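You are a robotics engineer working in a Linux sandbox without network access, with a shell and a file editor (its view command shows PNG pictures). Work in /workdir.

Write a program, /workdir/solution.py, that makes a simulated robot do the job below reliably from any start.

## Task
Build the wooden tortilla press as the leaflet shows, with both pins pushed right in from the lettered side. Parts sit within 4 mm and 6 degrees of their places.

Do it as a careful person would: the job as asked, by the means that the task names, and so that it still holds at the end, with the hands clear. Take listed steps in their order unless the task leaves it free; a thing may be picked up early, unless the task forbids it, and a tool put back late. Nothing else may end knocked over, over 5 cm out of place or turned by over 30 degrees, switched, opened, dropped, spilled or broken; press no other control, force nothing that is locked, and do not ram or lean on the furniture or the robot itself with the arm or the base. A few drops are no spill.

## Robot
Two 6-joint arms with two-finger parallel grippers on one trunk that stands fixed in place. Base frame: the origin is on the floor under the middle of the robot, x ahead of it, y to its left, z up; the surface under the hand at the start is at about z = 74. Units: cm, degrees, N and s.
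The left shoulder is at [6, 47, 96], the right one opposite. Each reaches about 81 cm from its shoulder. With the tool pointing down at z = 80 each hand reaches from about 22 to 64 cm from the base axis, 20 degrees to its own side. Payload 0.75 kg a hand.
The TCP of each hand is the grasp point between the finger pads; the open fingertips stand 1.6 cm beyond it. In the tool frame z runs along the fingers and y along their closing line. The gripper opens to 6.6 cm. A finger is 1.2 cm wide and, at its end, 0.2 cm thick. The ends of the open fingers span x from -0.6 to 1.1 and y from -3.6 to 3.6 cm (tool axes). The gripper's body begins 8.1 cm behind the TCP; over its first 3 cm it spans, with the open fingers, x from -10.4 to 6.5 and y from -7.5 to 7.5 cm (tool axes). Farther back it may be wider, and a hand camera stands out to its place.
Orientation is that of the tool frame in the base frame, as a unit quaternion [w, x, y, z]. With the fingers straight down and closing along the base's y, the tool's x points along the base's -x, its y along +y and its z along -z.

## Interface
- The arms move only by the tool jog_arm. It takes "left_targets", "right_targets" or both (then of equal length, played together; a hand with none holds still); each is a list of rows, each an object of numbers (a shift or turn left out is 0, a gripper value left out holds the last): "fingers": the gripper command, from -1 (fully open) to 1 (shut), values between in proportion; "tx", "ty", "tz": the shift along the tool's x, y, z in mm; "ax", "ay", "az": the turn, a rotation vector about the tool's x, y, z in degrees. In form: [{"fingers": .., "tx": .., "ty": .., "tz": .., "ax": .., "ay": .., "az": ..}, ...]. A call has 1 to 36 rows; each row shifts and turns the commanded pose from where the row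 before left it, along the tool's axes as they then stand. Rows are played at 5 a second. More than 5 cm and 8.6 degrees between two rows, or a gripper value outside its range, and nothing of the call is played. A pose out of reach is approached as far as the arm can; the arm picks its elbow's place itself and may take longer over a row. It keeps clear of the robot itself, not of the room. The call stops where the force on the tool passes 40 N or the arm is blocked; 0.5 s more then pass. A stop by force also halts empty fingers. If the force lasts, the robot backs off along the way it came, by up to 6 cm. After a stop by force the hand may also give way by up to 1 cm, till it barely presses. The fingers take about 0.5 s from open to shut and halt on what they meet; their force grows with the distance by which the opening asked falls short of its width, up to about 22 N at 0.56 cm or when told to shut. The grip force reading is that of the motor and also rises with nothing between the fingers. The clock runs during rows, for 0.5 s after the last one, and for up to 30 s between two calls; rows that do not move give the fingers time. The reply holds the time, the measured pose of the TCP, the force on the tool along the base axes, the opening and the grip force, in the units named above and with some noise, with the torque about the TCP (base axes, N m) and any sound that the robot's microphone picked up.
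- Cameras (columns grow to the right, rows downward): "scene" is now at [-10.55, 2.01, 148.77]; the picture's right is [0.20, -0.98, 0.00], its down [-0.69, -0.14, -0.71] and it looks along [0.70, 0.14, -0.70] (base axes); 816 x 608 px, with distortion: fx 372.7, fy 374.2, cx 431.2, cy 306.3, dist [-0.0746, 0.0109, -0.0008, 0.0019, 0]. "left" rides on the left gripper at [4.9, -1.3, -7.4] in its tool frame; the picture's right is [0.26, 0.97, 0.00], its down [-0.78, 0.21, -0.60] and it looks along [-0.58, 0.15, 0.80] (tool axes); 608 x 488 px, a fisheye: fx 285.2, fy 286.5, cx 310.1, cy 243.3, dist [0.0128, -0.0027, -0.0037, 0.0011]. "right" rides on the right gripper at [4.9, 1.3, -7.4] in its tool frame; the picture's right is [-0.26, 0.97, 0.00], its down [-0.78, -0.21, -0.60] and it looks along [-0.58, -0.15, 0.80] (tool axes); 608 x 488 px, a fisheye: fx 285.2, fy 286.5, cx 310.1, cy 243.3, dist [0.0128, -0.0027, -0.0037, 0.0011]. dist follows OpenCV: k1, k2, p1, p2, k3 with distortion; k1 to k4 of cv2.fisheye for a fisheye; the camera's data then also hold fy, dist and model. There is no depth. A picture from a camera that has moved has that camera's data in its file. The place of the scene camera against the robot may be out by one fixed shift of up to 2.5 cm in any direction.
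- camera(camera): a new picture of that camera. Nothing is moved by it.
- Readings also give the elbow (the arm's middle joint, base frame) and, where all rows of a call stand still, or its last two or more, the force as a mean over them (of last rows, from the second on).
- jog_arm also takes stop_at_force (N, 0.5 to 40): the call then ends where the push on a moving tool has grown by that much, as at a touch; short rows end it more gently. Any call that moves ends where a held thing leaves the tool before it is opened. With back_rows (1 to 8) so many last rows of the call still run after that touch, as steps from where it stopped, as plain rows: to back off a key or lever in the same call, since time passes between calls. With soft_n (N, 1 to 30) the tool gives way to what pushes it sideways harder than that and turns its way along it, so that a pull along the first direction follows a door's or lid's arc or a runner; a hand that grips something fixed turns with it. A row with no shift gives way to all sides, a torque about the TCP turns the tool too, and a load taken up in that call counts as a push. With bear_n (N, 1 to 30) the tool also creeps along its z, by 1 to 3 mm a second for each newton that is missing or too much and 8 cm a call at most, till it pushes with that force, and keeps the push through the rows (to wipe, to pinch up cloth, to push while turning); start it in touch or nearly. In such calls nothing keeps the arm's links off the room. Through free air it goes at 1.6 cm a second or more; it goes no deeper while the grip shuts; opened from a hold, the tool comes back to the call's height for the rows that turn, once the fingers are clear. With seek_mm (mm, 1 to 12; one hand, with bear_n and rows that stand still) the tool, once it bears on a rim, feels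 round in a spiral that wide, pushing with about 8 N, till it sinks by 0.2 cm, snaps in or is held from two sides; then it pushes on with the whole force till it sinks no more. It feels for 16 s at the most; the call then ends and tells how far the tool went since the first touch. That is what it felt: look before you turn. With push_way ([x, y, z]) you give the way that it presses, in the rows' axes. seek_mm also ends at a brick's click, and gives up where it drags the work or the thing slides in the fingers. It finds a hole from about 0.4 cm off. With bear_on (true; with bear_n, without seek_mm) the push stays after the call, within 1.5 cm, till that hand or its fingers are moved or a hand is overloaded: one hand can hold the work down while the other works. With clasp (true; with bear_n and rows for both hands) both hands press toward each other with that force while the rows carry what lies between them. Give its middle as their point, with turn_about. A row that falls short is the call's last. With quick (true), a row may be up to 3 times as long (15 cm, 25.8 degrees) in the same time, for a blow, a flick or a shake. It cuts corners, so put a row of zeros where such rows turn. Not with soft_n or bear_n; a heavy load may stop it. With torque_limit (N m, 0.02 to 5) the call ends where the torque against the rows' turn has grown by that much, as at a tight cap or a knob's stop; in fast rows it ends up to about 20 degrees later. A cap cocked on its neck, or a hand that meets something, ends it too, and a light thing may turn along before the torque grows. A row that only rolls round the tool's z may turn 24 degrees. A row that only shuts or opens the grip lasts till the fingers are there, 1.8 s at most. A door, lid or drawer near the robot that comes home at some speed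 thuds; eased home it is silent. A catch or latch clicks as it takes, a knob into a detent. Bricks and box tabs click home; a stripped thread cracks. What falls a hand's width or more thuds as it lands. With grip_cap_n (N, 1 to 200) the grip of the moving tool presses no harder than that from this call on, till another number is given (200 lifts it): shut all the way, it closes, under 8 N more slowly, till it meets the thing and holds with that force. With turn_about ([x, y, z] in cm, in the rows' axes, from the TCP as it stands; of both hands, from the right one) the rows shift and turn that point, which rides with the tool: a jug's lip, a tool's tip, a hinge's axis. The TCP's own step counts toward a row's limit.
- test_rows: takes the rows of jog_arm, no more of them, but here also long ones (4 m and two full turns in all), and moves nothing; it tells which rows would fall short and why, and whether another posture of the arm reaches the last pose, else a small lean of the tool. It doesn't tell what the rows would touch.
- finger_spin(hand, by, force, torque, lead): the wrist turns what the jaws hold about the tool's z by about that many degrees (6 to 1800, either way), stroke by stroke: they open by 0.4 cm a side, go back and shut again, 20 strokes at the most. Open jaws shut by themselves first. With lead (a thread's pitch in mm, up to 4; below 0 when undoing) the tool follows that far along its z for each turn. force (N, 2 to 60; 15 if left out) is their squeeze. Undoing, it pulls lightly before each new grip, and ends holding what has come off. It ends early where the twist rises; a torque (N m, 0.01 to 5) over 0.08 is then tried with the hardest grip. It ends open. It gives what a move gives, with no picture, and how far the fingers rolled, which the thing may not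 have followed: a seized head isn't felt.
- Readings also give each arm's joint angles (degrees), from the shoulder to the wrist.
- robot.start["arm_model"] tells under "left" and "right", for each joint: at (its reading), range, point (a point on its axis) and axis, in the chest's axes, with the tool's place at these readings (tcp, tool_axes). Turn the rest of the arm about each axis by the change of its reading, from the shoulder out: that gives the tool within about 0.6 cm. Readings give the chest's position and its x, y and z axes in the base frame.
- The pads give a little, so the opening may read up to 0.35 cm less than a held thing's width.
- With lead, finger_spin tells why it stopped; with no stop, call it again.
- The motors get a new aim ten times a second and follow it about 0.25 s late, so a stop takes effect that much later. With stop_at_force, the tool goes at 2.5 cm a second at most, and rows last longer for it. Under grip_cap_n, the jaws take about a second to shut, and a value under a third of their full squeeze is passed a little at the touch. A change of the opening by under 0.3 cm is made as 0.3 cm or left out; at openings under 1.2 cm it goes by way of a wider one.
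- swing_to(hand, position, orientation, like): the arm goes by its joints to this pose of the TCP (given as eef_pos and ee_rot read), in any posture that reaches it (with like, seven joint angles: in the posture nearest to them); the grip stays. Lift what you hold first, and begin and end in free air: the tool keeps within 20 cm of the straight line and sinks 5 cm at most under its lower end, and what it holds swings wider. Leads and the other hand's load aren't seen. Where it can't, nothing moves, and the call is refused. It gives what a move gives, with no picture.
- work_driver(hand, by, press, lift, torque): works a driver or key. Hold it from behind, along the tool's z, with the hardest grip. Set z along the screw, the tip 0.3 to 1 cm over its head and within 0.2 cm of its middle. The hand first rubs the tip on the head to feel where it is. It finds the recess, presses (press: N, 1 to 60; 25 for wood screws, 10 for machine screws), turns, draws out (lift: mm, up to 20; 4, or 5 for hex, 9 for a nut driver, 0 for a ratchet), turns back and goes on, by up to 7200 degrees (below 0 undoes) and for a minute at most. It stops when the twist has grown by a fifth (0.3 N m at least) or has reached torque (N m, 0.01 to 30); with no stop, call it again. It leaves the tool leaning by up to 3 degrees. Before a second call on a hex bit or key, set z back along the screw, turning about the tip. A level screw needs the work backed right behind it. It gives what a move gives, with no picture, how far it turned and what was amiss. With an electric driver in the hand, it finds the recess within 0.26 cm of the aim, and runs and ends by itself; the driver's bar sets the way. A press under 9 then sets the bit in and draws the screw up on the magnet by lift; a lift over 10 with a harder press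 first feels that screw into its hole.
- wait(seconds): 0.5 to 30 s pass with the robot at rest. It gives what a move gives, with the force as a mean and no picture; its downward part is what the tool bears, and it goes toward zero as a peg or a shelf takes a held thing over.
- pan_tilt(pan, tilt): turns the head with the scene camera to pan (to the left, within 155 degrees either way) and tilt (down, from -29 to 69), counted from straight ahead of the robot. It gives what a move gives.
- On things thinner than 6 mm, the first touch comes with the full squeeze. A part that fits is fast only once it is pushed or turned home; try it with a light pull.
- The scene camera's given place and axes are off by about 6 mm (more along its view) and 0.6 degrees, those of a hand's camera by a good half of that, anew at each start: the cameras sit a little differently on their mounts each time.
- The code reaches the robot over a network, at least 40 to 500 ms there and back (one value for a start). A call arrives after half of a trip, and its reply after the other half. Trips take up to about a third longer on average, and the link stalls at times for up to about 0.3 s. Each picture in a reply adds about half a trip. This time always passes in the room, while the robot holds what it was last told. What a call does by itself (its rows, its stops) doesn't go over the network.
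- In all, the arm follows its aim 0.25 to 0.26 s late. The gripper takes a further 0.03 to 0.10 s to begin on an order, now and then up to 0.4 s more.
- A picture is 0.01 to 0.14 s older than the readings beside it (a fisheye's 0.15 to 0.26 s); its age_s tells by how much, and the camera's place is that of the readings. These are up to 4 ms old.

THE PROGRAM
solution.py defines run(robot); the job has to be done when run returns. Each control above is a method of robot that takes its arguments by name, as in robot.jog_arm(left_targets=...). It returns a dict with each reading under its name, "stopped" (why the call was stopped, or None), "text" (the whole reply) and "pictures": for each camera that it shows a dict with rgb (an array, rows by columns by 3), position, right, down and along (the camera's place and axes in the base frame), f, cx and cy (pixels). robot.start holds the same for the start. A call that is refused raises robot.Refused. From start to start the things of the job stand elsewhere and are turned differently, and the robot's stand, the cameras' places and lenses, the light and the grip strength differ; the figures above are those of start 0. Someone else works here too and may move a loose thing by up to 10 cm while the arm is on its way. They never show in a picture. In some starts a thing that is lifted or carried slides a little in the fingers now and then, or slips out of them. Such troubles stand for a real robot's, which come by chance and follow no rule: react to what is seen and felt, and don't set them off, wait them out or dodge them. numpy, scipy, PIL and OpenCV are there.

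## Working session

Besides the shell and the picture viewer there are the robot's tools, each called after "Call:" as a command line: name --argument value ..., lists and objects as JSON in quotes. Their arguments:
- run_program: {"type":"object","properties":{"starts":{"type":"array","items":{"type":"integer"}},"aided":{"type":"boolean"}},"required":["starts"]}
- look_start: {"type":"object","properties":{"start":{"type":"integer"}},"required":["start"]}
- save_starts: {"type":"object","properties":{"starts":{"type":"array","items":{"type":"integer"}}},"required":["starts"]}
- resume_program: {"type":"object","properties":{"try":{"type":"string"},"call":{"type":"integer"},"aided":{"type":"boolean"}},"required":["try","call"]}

Start 0 reads:
time: 0.0
left_eef_pos: [26.55, 11.49, 107.26]
left_ee_rot: [-0.004, 0.001, 1.0, 0.007]
left_contact_force: [0.3, 0.2, 0.5]
left_ft_torque: [0.02, 0.0, -0.01]
left_gripper_width: 6.6
left_finger_force: 0.1
left_joint angles: [60.0, 10.8, 0.0, 73.7, 0.0, 96.4, 59.8]
left_elbow: [11.69, 37.1, 124.3]
right_eef_pos: [33.02, -12.34, 103.91]
right_ee_rot: [-0.005, -0.003, 1.0, -0.006]
right_contact_force: [-0.8, 0.6, 0.1]
right_ft_torque: [0.03, -0.02, 0.01]
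right_gripper_width: 6.6
right_finger_force: 0.1
right_joint angles: [52.1, 16.6, 0.0, 71.9, 0.0, 92.5, 51.8]
right_elbow: [14.81, -35.8, 123.1]
chest position: [0.01, -0.01, 96.01]
chest axes: [[1.0, 0.0004, 0.0], [-0.0004, 1.0, 0.0], [0.0, 0.0, 1.0]]
head pan, tilt: [11.2, 44.7]
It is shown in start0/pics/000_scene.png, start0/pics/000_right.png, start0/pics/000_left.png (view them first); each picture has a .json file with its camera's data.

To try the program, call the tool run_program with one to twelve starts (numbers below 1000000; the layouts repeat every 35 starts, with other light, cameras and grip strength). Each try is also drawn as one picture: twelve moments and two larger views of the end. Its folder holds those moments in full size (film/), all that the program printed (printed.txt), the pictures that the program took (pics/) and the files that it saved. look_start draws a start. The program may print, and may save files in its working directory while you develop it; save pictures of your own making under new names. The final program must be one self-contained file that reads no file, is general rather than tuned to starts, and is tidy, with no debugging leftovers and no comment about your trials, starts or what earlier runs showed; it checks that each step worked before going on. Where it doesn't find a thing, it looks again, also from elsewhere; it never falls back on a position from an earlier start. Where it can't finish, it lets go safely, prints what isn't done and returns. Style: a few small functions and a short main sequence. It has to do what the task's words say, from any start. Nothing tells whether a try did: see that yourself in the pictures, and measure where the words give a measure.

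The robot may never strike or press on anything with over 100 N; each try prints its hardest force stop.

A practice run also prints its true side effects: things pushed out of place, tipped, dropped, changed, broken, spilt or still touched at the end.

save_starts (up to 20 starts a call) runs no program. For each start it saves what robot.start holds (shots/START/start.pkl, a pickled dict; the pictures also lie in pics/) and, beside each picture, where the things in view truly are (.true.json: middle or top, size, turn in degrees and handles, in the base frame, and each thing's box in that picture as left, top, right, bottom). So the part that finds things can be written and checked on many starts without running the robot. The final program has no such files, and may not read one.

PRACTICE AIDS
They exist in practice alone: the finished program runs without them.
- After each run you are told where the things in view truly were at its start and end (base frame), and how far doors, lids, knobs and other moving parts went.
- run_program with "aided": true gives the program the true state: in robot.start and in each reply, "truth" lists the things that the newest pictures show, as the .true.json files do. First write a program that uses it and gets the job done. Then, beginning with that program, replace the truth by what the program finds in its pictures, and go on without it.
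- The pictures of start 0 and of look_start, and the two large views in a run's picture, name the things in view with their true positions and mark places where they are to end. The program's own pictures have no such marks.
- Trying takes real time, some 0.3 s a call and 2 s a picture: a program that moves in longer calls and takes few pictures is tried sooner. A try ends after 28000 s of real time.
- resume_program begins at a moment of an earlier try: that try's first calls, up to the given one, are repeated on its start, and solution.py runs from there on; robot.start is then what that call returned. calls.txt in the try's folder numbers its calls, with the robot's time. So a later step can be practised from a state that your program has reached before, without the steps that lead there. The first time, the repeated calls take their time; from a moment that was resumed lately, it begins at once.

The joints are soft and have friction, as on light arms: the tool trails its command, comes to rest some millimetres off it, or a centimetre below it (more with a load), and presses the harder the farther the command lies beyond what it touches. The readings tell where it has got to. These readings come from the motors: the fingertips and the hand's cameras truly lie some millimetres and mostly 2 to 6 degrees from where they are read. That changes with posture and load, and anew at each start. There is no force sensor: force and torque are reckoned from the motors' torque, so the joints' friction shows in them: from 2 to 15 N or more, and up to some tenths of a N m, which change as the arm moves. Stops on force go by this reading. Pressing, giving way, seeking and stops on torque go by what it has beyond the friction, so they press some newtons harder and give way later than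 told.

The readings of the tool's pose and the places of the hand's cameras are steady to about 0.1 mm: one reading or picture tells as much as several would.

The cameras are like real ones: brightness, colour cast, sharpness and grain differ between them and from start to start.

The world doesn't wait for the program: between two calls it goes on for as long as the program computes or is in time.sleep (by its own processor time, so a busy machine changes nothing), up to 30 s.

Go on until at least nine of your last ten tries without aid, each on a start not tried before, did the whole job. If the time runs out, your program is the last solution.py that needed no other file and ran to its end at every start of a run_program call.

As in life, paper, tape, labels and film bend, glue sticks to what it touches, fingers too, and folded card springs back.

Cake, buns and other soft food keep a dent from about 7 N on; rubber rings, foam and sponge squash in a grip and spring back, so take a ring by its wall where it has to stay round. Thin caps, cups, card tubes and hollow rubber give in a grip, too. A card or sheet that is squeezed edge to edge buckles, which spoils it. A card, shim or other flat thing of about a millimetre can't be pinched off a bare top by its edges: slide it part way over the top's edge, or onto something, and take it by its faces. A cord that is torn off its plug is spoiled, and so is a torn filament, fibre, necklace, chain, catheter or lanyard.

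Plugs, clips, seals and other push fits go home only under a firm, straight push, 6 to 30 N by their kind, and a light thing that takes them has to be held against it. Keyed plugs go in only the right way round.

```bash
cd /workdir; ls -laR . | head -50; cat start0/pics/*.json; nproc; free -g; python3 -c "import sys, numpy, scipy, cv2, PIL; print(sys.version, numpy.__version__, scipy.__version__, cv2.__version__, PIL.__version__)"; pip list 2>/dev/null
```

```text
.:
total 16
drwxr-xr-x  4 agent agent 4096 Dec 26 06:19 .
drwxr-xr-x 22 root  root  4096 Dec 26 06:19 ..
drwxr-xr-x  2 agent agent 4096 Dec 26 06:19 pics
drwxr-xr-x  3 agent agent 4096 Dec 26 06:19 start0

./pics:
total 8
drwxr-xr-x 2 agent agent 4096 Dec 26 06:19 .
drwxr-xr-x 4 agent agent 4096 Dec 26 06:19 ..

./start0:
total 12
drwxr-xr-x 3 agent agent 4096 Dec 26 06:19 .
drwxr-xr-x 4 agent agent 4096 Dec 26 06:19 ..
drwxr-xr-x 2 agent agent 4096 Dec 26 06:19 pics

./start0/pics:
total 1524
drwxr-xr-x 2 agent agent   4096 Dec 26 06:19 .
drwxr-xr-x 3 agent agent   4096 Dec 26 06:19 ..
-rw-r--r-- 1 agent agent    273 Jan  1  1970 000_left.json
-rw-r--r-- 1 agent agent 414492 Jan  1  1970 000_left.png
-rw-r--r-- 1 agent agent    275 Jan  1  1970 000_right.json
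-rw-r--r-- 1 agent agent 377057 Jan  1  1970 000_right.png
-rw-r--r-- 1 agent agent    274 Jan  1  1970 000_scene.json
-rw-r--r-- 1 agent agent 737827 Jan  1  1970 000_scene.png
{"position": [21.59, 10.04, 114.79], "right": [-0.2541, 0.9671, 0.0153], "down": [0.7805, 0.1958, 0.5938], "along": [0.5713, 0.1628, -0.8045], "f": 285.2, "cx": 310.1, "cy": 243.3, "fy": 286.5, "dist": [0.0128, -0.0027, -0.0037, 0.0011], "model": "fisheye", "age_s": 0.255}{"position": [28.24, -10.94, 111.41], "right": [0.2509, 0.9679, -0.014], "down": [0.7825, -0.1943, 0.5915], "along": [0.5698, -0.1593, -0.8062], "f": 285.2, "cx": 310.1, "cy": 243.3, "fy": 286.5, "dist": [0.0128, -0.0027, -0.0037, 0.0011], "model": "fisheye", "age_s": 0.193}{"position": [-10.55, 2.01, 148.77], "right": [0.195, -0.9808, 0.0], "down": [-0.6902, -0.1372, -0.7105], "along": [0.6969, 0.1386, -0.7037], "f": 372.7, "cx": 431.2, "cy": 306.3, "fy": 374.2, "dist": [-0.0746, 0.0109, -0.0008, 0.0019, 0], "model": "radial", "age_s": 0.048}2
               total        used        free      shared  buff/cache   available
Mem:               3           0           3           0           0           3
Swap:              0           0           0
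3.13.15 (main, Aug  5 2026, 12:25:43) [GCC 15.3.0] 2.3.5 1.16.1 4.12.0 12.3.0
```

View /workdir/start0/pics/000_scene.png

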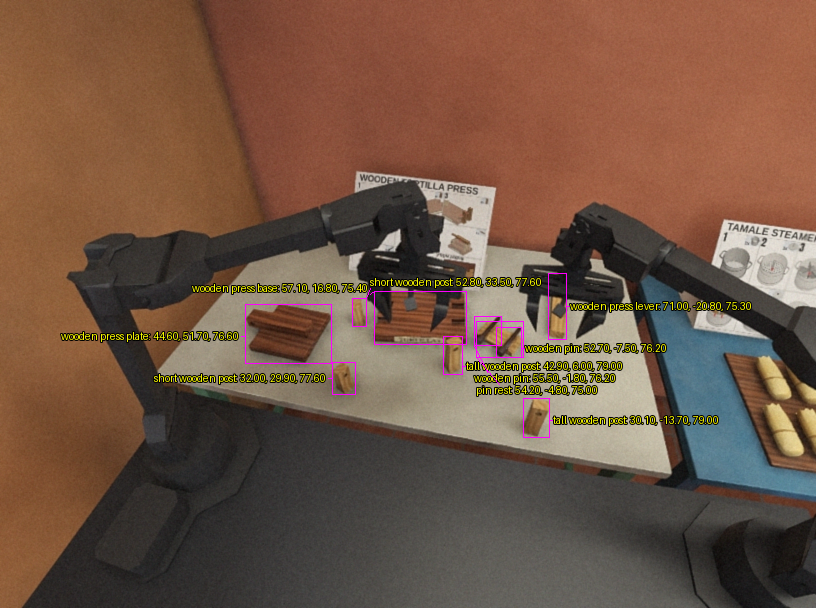

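View /workdir/start0/pics/000_right.png

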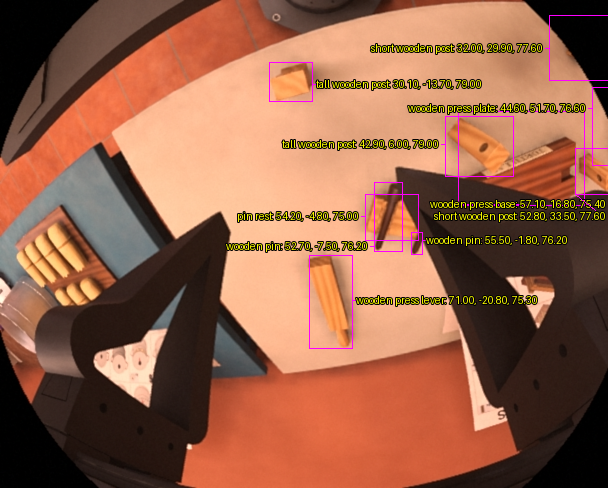

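View /workdir/start0/pics/000_left.png

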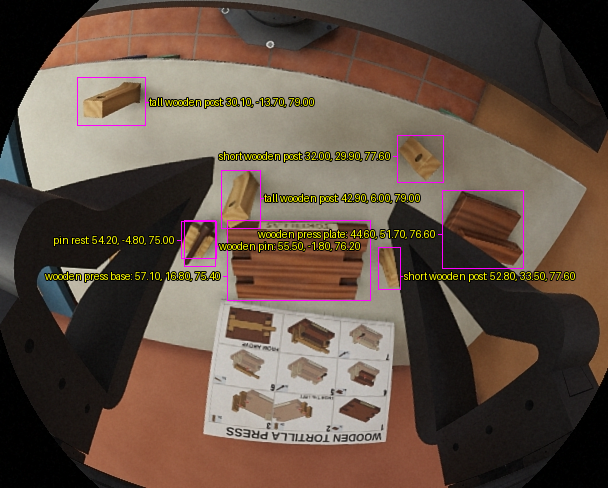

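Call:
save_starts --starts '[0,1,2,3,4,5,6,7,8,9,10,11,12,13,14,15,16,17,18,19]'

```text
shots/0: start.pkl, pics/000_scene.true.json, pics/000_right.true.json, pics/000_left.true.json
shots/1: start.pkl, pics/000_scene.true.json, pics/000_right.true.json, pics/000_left.true.json
shots/2: start.pkl, pics/000_scene.true.json, pics/000_right.true.json, pics/000_left.true.json
shots/3: start.pkl, pics/000_scene.true.json, pics/000_right.true.json, pics/000_left.true.json
shots/4: start.pkl, pics/000_scene.true.json, pics/000_right.true.json, pics/000_left.true.json
shots/5: start.pkl, pics/000_scene.true.json, pics/000_right.true.json, pics/000_left.true.json
shots/6: start.pkl, pics/000_scene.true.json, pics/000_right.true.json, pics/000_left.true.json
shots/7: start.pkl, pics/000_scene.true.json, pics/000_right.true.json, pics/000_left.true.json
shots/8: start.pkl, pics/000_scene.true.json, pics/000_right.true.json, pics/000_left.true.json
shots/9: start.pkl, pics/000_scene.true.json, pics/000_right.true.json, pics/000_left.true.json
shots/10: start.pkl, pics/000_scene.true.json, pics/000_right.true.json, pics/000_left.true.json
shots/11: start.pkl, pics/000_scene.true.json, pics/000_right.true.json, pics/000_left.true.json
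shots/12: start.pkl, pics/000_scene.true.json, pics/000_right.true.json, pics/000_left.true.json
shots/13: start.pkl, pics/000_scene.true.json, pics/000_right.true.json, pics/000_left.true.json
shots/14: start.pkl, pics/000_scene.true.json, pics/000_right.true.json, pics/000_left.true.json
shots/15: start.pkl, pics/000_scene.true.json, pics/000_right.true.json, pics/000_left.true.json
shots/16: start.pkl, pics/000_scene.true.json, pics/000_right.true.json, pics/000_left.true.json
shots/17: start.pkl, pics/000_scene.true.json, pics/000_right.true.json, pics/000_left.true.json
shots/18: start.pkl, pics/000_scene.true.json, pics/000_right.true.json, pics/000_left.true.json
shots/19: start.pkl, pics/000_scene.true.json, pics/000_right.true.json, pics/000_left.true.json
```

Call:
look_start --start 1

```text
time: 0.0
left_eef_pos: [28.2, 5.95, 106.29]
left_ee_rot: [-0.004, 0.003, 1.0, 0.007]
left_contact_force: [0.4, -0.1, -0.9]
left_ft_torque: [-0.03, -0.03, 0.01]
left_gripper_width: 6.61
left_finger_force: 0.0
left_joint angles: [61.5, 23.6, 0.0, 56.6, 0.2, 100.8, 61.2]
left_elbow: [14.3, 31.71, 121.1]
right_eef_pos: [34.2, -30.12, 103.25]
right_ee_rot: [-0.006, -0.001, 1.0, -0.003]
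right_contact_force: [-0.5, 0.7, 0.3]
right_ft_torque: [-0.03, 0.0, 0.0]
right_gripper_width: 6.61
right_finger_force: 0.2
right_joint angles: [30.9, -5.0, 0.0, 101.1, 0.1, 84.7, 30.7]
right_elbow: [8.79, -45.3, 126.4]
chest position: [0.01, 0.02, 95.99]
chest axes: [[1.0, 0.0, 0.0], [0.0, 1.0, 0.0], [0.0, 0.0, 1.0]]
head pan, tilt: [-0.5, 52.4]
pictures: runs/002_start1/pics/000_scene.png, runs/002_start1/pics/000_right.png, runs/002_start1/pics/000_left.png
```

```bash
cd /workdir; cat shots/0/pics/000_scene.true.json; echo; cat shots/0/pics/000_left.true.json; echo; python3 -c "
import pickle
d=pickle.load(open('shots/0/start.pkl','rb'))
for k,v in d.items():
    if k=='pictures':
        for c,p in v.items():
            print(c,{a:(b if a!='rgb' else b.shape) for a,b in p.items()})
    else: print(k,repr(v))
"
```

```text
{"time_s": 0.0, "things": [{"name": "wooden press base", "centre": [57.1, 16.8, 75.4], "size": [24.0, 17.0, 2.8], "yaw": -81.0, "tilt": 0, "foot_top_z": [74.0, 76.8], "box": [374, 291, 466, 344]}, {"name": "short wooden post", "centre": [52.8, 33.5, 77.6], "size": [3.2, 3.2, 7.3], "yaw": -166.0, "tilt": 0, "foot_top_z": [74.0, 81.3], "box": [352, 298, 366, 326]}, {"name": "short wooden post", "centre": [32.0, 29.9, 77.6], "size": [3.2, 3.2, 7.3], "yaw": 157.0, "tilt": 0, "foot_top_z": [74.0, 81.3], "box": [332, 362, 355, 394]}, {"name": "tall wooden post", "centre": [42.9, 6.0, 79.0], "size": [3.2, 3.2, 10.1], "yaw": -49.0, "tilt": 0, "foot_top_z": [74.0, 84.1], "box": [443, 336, 462, 374]}, {"name": "tall wooden post", "centre": [30.1, -13.7, 79.0], "size": [3.2, 3.2, 10.1], "yaw": -94.0, "tilt": 0, "foot_top_z": [74.0, 84.1], "box": [523, 398, 549, 437]}, {"name": "wooden press plate", "centre": [44.6, 51.7, 76.6], "size": [19.4, 16.0, 5.2], "yaw":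 -92.0, "tilt": 0, "foot_top_z": [74.0, 79.2], "box": [245, 304, 331, 363]}, {"name": "wooden press lever", "centre": [71.0, -20.8, 75.3], "size": [25.9, 3.9, 2.6], "yaw": 176.0, "tilt": 0, "foot_top_z": [74.0, 76.6], "box": [548, 273, 566, 339]}, {"name": "wooden pin", "centre": [55.5, -1.8, 76.2], "size": [2.2, 2.2, 11.3], "yaw": -116.0, "tilt": 90, "foot_top_z": [74.9, 77.5], "box": [474, 316, 501, 345]}, {"name": "wooden pin", "centre": [52.7, -7.5, 76.2], "size": [2.2, 2.2, 11.3], "yaw": -116.0, "tilt": 90, "foot_top_z": [74.9, 77.5], "box": [496, 327, 521, 357]}, {"name": "pin rest", "centre": [54.2, -4.8, 75.0], "size": [11.0, 6.0, 2.1], "yaw": -116.0, "tilt": 0, "foot_top_z": [74.0, 76.1], "box": [476, 321, 523, 357]}]}
{"time_s": 0.0, "things": [{"name": "wooden press base", "centre": [57.1, 16.8, 75.4], "size": [24.0, 17.0, 2.8], "yaw": -81.0, "tilt": 0, "foot_top_z": [74.0, 76.8], "box": [227, 220, 370, 300]}, {"name": "short wooden post", "centre": [52.8, 33.5, 77.6], "size": [3.2, 3.2, 7.3], "yaw": -166.0, "tilt": 0, "foot_top_z": [74.0, 81.3], "box": [378, 247, 400, 289]}, {"name": "short wooden post", "centre": [32.0, 29.9, 77.6], "size": [3.2, 3.2, 7.3], "yaw": 157.0, "tilt": 0, "foot_top_z": [74.0, 81.3], "box": [397, 135, 443, 182]}, {"name": "tall wooden post", "centre": [42.9, 6.0, 79.0], "size": [3.2, 3.2, 10.1], "yaw": -49.0, "tilt": 0, "foot_top_z": [74.0, 84.1], "box": [221, 170, 260, 228]}, {"name": "tall wooden post", "centre": [30.1, -13.7, 79.0], "size": [3.2, 3.2, 10.1], "yaw": -94.0, "tilt": 0, "foot_top_z": [74.0, 84.1], "box": [77, 77, 145, 125]}, {"name": "wooden press plate", "centre": [44.6, 51.7, 76.6], "size": [19.4, 16.0, 5.2], "yaw": -92.0, "tilt": 0, "foot_top_z": [74.0, 79.2], "box": [442, 190, 523, 268]}, {"name": "wooden press lever",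 "centre": [71.0, -20.8, 75.3], "size": [25.9, 3.9, 2.6], "yaw": 176.0, "tilt": 0, "foot_top_z": [74.0, 76.6]}, {"name": "wooden pin", "centre": [55.5, -1.8, 76.2], "size": [2.2, 2.2, 11.3], "yaw": -116.0, "tilt": 90, "foot_top_z": [74.9, 77.5], "box": [184, 220, 215, 266]}, {"name": "wooden pin", "centre": [52.7, -7.5, 76.2], "size": [2.2, 2.2, 11.3], "yaw": -116.0, "tilt": 90, "foot_top_z": [74.9, 77.5]}, {"name": "pin rest", "centre": [54.2, -4.8, 75.0], "size": [11.0, 6.0, 2.1], "yaw": -116.0, "tilt": 0, "foot_top_z": [74.0, 76.1], "box": [181, 221, 216, 258]}]}
stopped None
text 'time: 0.0\nleft_eef_pos: [26.55, 11.49, 107.26]\nleft_ee_rot: [-0.004, 0.001, 1.0, 0.007]\nleft_contact_force: [0.3, 0.2, 0.5]\nleft_ft_torque: [0.02, 0.0, -0.01]\nleft_gripper_width: 6.6\nleft_finger_force: 0.1\nleft_joint angles: [60.0, 10.8, 0.0, 73.7, 0.0, 96.4, 59.8]\nleft_elbow: [11.69, 37.1, 124.3]\nright_eef_pos: [33.02, -12.34, 103.91]\nright_ee_rot: [-0.005, -0.003, 1.0, -0.006]\nright_contact_force: [-0.8, 0.6, 0.1]\nright_ft_torque: [0.03, -0.02, 0.01]\nright_gripper_width: 6.6\nright_finger_force: 0.1\nright_joint angles: [52.1, 16.6, 0.0, 71.9, 0.0, 92.5, 51.8]\nright_elbow: [14.81, -35.8, 123.1]\nchest position: [0.01, -0.01, 96.01]\nchest axes: [[1.0, 0.0004, 0.0], [-0.0004, 1.0, 0.0], [0.0, 0.0, 1.0]]\nhead pan, tilt: [11.2, 44.7]'
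time 0.0
left_eef_pos [26.55, 11.49, 107.26]
left_ee_rot [-0.004, 0.001, 1.0, 0.007]
left_contact_force [0.3, 0.2, 0.5]
left_ft_torque [0.02, 0.0, -0.01]
left_gripper_width 6.6
left_finger_force 0.1
left_joint angles [60.0, 10.8, 0.0, 73.7, 0.0, 96.4, 59.8]
left_elbow [11.69, 37.1, 124.3]
right_eef_pos [33.02, -12.34, 103.91]
right_ee_rot [-0.005, -0.003, 1.0, -0.006]
right_contact_force [-0.8, 0.6, 0.1]
right_ft_torque [0.03, -0.02, 0.01]
right_gripper_width 6.6
right_finger_force 0.1
right_joint angles [52.1, 16.6, 0.0, 71.9, 0.0, 92.5, 51.8]
right_elbow [14.81, -35.8, 123.1]
chest position [0.01, -0.01, 96.01]
chest axes [[1.0, 0.0004, 0.0], [-0.0004, 1.0, 0.0], [0.0, 0.0, 1.0]]
head pan, tilt [11.2, 44.7]
scene {'position': array([-10.55,   2.01, 148.77]), 'right': array([ 0.195 , -0.9808,  0.    ]), 'down': array([-0.6902, -0.1372, -0.7105]), 'along': array([ 0.6969,  0.1386, -0.7037]), 'f': 372.7, 'cx': 431.2, 'cy': 306.3, 'fy': 374.2, 'dist': array([-0.0746,  0.0109, -0.0008,  0.0019,  0.    ]), 'model': 'radial', 'age_s': 0.048, 'rgb': (608, 816, 3)}
right {'position': array([ 28.24, -10.94, 111.41]), 'right': array([ 0.2509,  0.9679, -0.014 ]), 'down': array([ 0.7825, -0.1943,  0.5915]), 'along': array([ 0.5698, -0.1593, -0.8062]), 'f': 285.2, 'cx': 310.1, 'cy': 243.3, 'fy': 286.5, 'dist': array([ 0.0128, -0.0027, -0.0037,  0.0011]), 'model': 'fisheye', 'age_s': 0.193, 'rgb': (488, 608, 3)}
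left {'position': array([ 21.59,  10.04, 114.79]), 'right': array([-0.2541,  0.9671,  0.0153]), 'down': array([0.7805, 0.1958, 0.5938]), 'along': array([ 0.5713,  0.1628, -0.8045]), 'f': 285.2, 'cx': 310.1, 'cy': 243.3, 'fy': 286.5, 'dist': array([ 0.0128, -0.0027, -0.0037,  0.0011]), 'model': 'fisheye', 'age_s': 0.255, 'rgb': (488, 608, 3)}
arm_model {'left': {'at': [59.95, 10.85, 0.0, 73.68, 0.0, 96.4, 59.76], 'range': [[-175.0, 175.0], [-104.0, 70.0], [0.0, 0.0], [2.0, 178.0], [-175.0, 175.0], [-105.0, 126.0], [-175.0, 175.0]], 'point': [[6.0, 47.0, -4.8], [6.0, 47.0, 0.0], [6.0, 47.0, 0.0], [11.75, 37.05, 28.34], [21.72, 19.82, 30.25], [26.71, 11.2, 31.21], [26.62, 11.35, 20.73]], 'axis': [[0.0, 0.0, -1.0], [0.8656, 0.5007, 0.0], [0.0, 0.0, 0.0], [0.8656, 0.5007, 0.0], [-0.4984, 0.8617, -0.0955], [0.8656, 0.5007, -0.0001], [0.0081, -0.0139, 0.9999]], 'slides': [False, False, False, False, False, False, False], 'tcp': [26.55, 11.48, 11.24], 'tool_axes': [[-1.0, 0.0026, 0.0074], [0.0027, 0.9999, 0.0139], [-0.0073, 0.0139, -0.9999]]}, 'right': {'at': [52.06, 16.55, 0.0, 71.85, 0.05, 92.52, 51.76], 'range': [[-175.0, 175.0], [-104.0, 70.0], [0.0, 0.0], [2.0, 178.0], [-175.0, 175.0], [-105.0, 126.0], [-175.0, 175.0]], 'point': [[6.0, -47.0, -4.81], [6.0, -47.0, 0.0], [6.0, -47.0, 0.0], [14.76, -35.76, 27.06], [27.06, -19.99, 27.62], [33.2, -12.11, 27.9], [33.09, -12.24, 17.42]], 'axis': [[0.0, 0.0, 1.0], [-0.7886, 0.6149, 0.0], [0.0, 0.0, 0.0], [-0.7886, 0.6149, 0.0], [0.6146, 0.7883, 0.0278], [-0.7886, 0.6149, 0.0008], [-0.0105, -0.0122, -0.9999]], 'slides': [False, False, False, False, False, False, False], 'tcp': [33.0, -12.35, 7.92], 'tool_axes': [[-0.9999, -0.0044, 0.0098], [-0.0045, 0.9999, -0.0121], [-0.0097, -0.0122, -0.9999]]}}
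```

View /workdir/runs/002_start1/pics/000_scene.png

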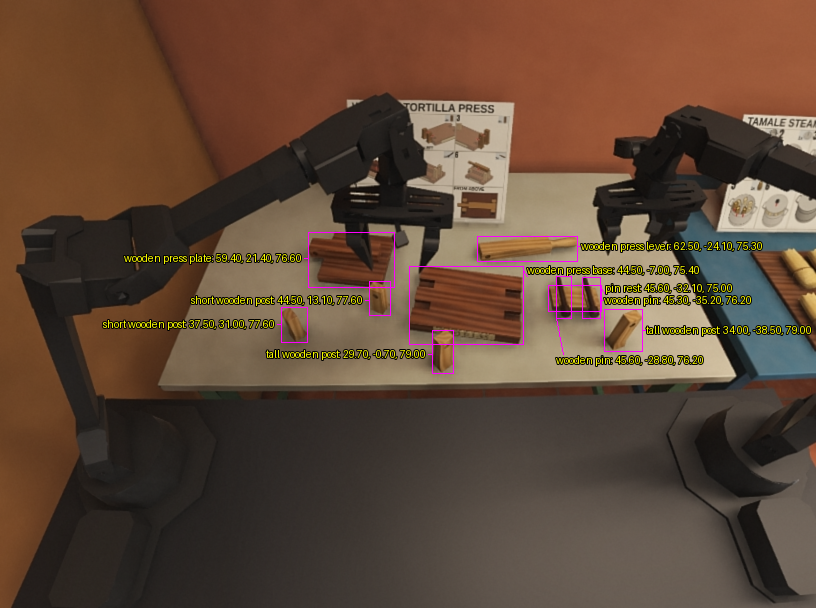

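Call:
save_starts --starts '[20,21,22,23,24,25,26,27,28,29,30,31,32,33,34]'

```text
shots/20: start.pkl, pics/000_scene.true.json, pics/000_right.true.json, pics/000_left.true.json
shots/21: start.pkl, pics/000_scene.true.json, pics/000_right.true.json, pics/000_left.true.json
shots/22: start.pkl, pics/000_scene.true.json, pics/000_right.true.json, pics/000_left.true.json
shots/23: start.pkl, pics/000_scene.true.json, pics/000_right.true.json, pics/000_left.true.json
shots/24: start.pkl, pics/000_scene.true.json, pics/000_right.true.json, pics/000_left.true.json
shots/25: start.pkl, pics/000_scene.true.json, pics/000_right.true.json, pics/000_left.true.json
shots/26: start.pkl, pics/000_scene.true.json, pics/000_right.true.json, pics/000_left.true.json
shots/27: start.pkl, pics/000_scene.true.json, pics/000_right.true.json, pics/000_left.true.json
shots/28: start.pkl, pics/000_scene.true.json, pics/000_right.true.json, pics/000_left.true.json
shots/29: start.pkl, pics/000_scene.true.json, pics/000_right.true.json, pics/000_left.true.json
shots/30: start.pkl, pics/000_scene.true.json, pics/000_right.true.json, pics/000_left.true.json
shots/31: start.pkl, pics/000_scene.true.json, pics/000_right.true.json, pics/000_left.true.json
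shots/32: start.pkl, pics/000_scene.true.json, pics/000_right.true.json, pics/000_left.true.json
shots/33: start.pkl, pics/000_scene.true.json, pics/000_right.true.json, pics/000_left.true.json
shots/34: start.pkl, pics/000_scene.true.json, pics/000_right.true.json, pics/000_left.true.json
```

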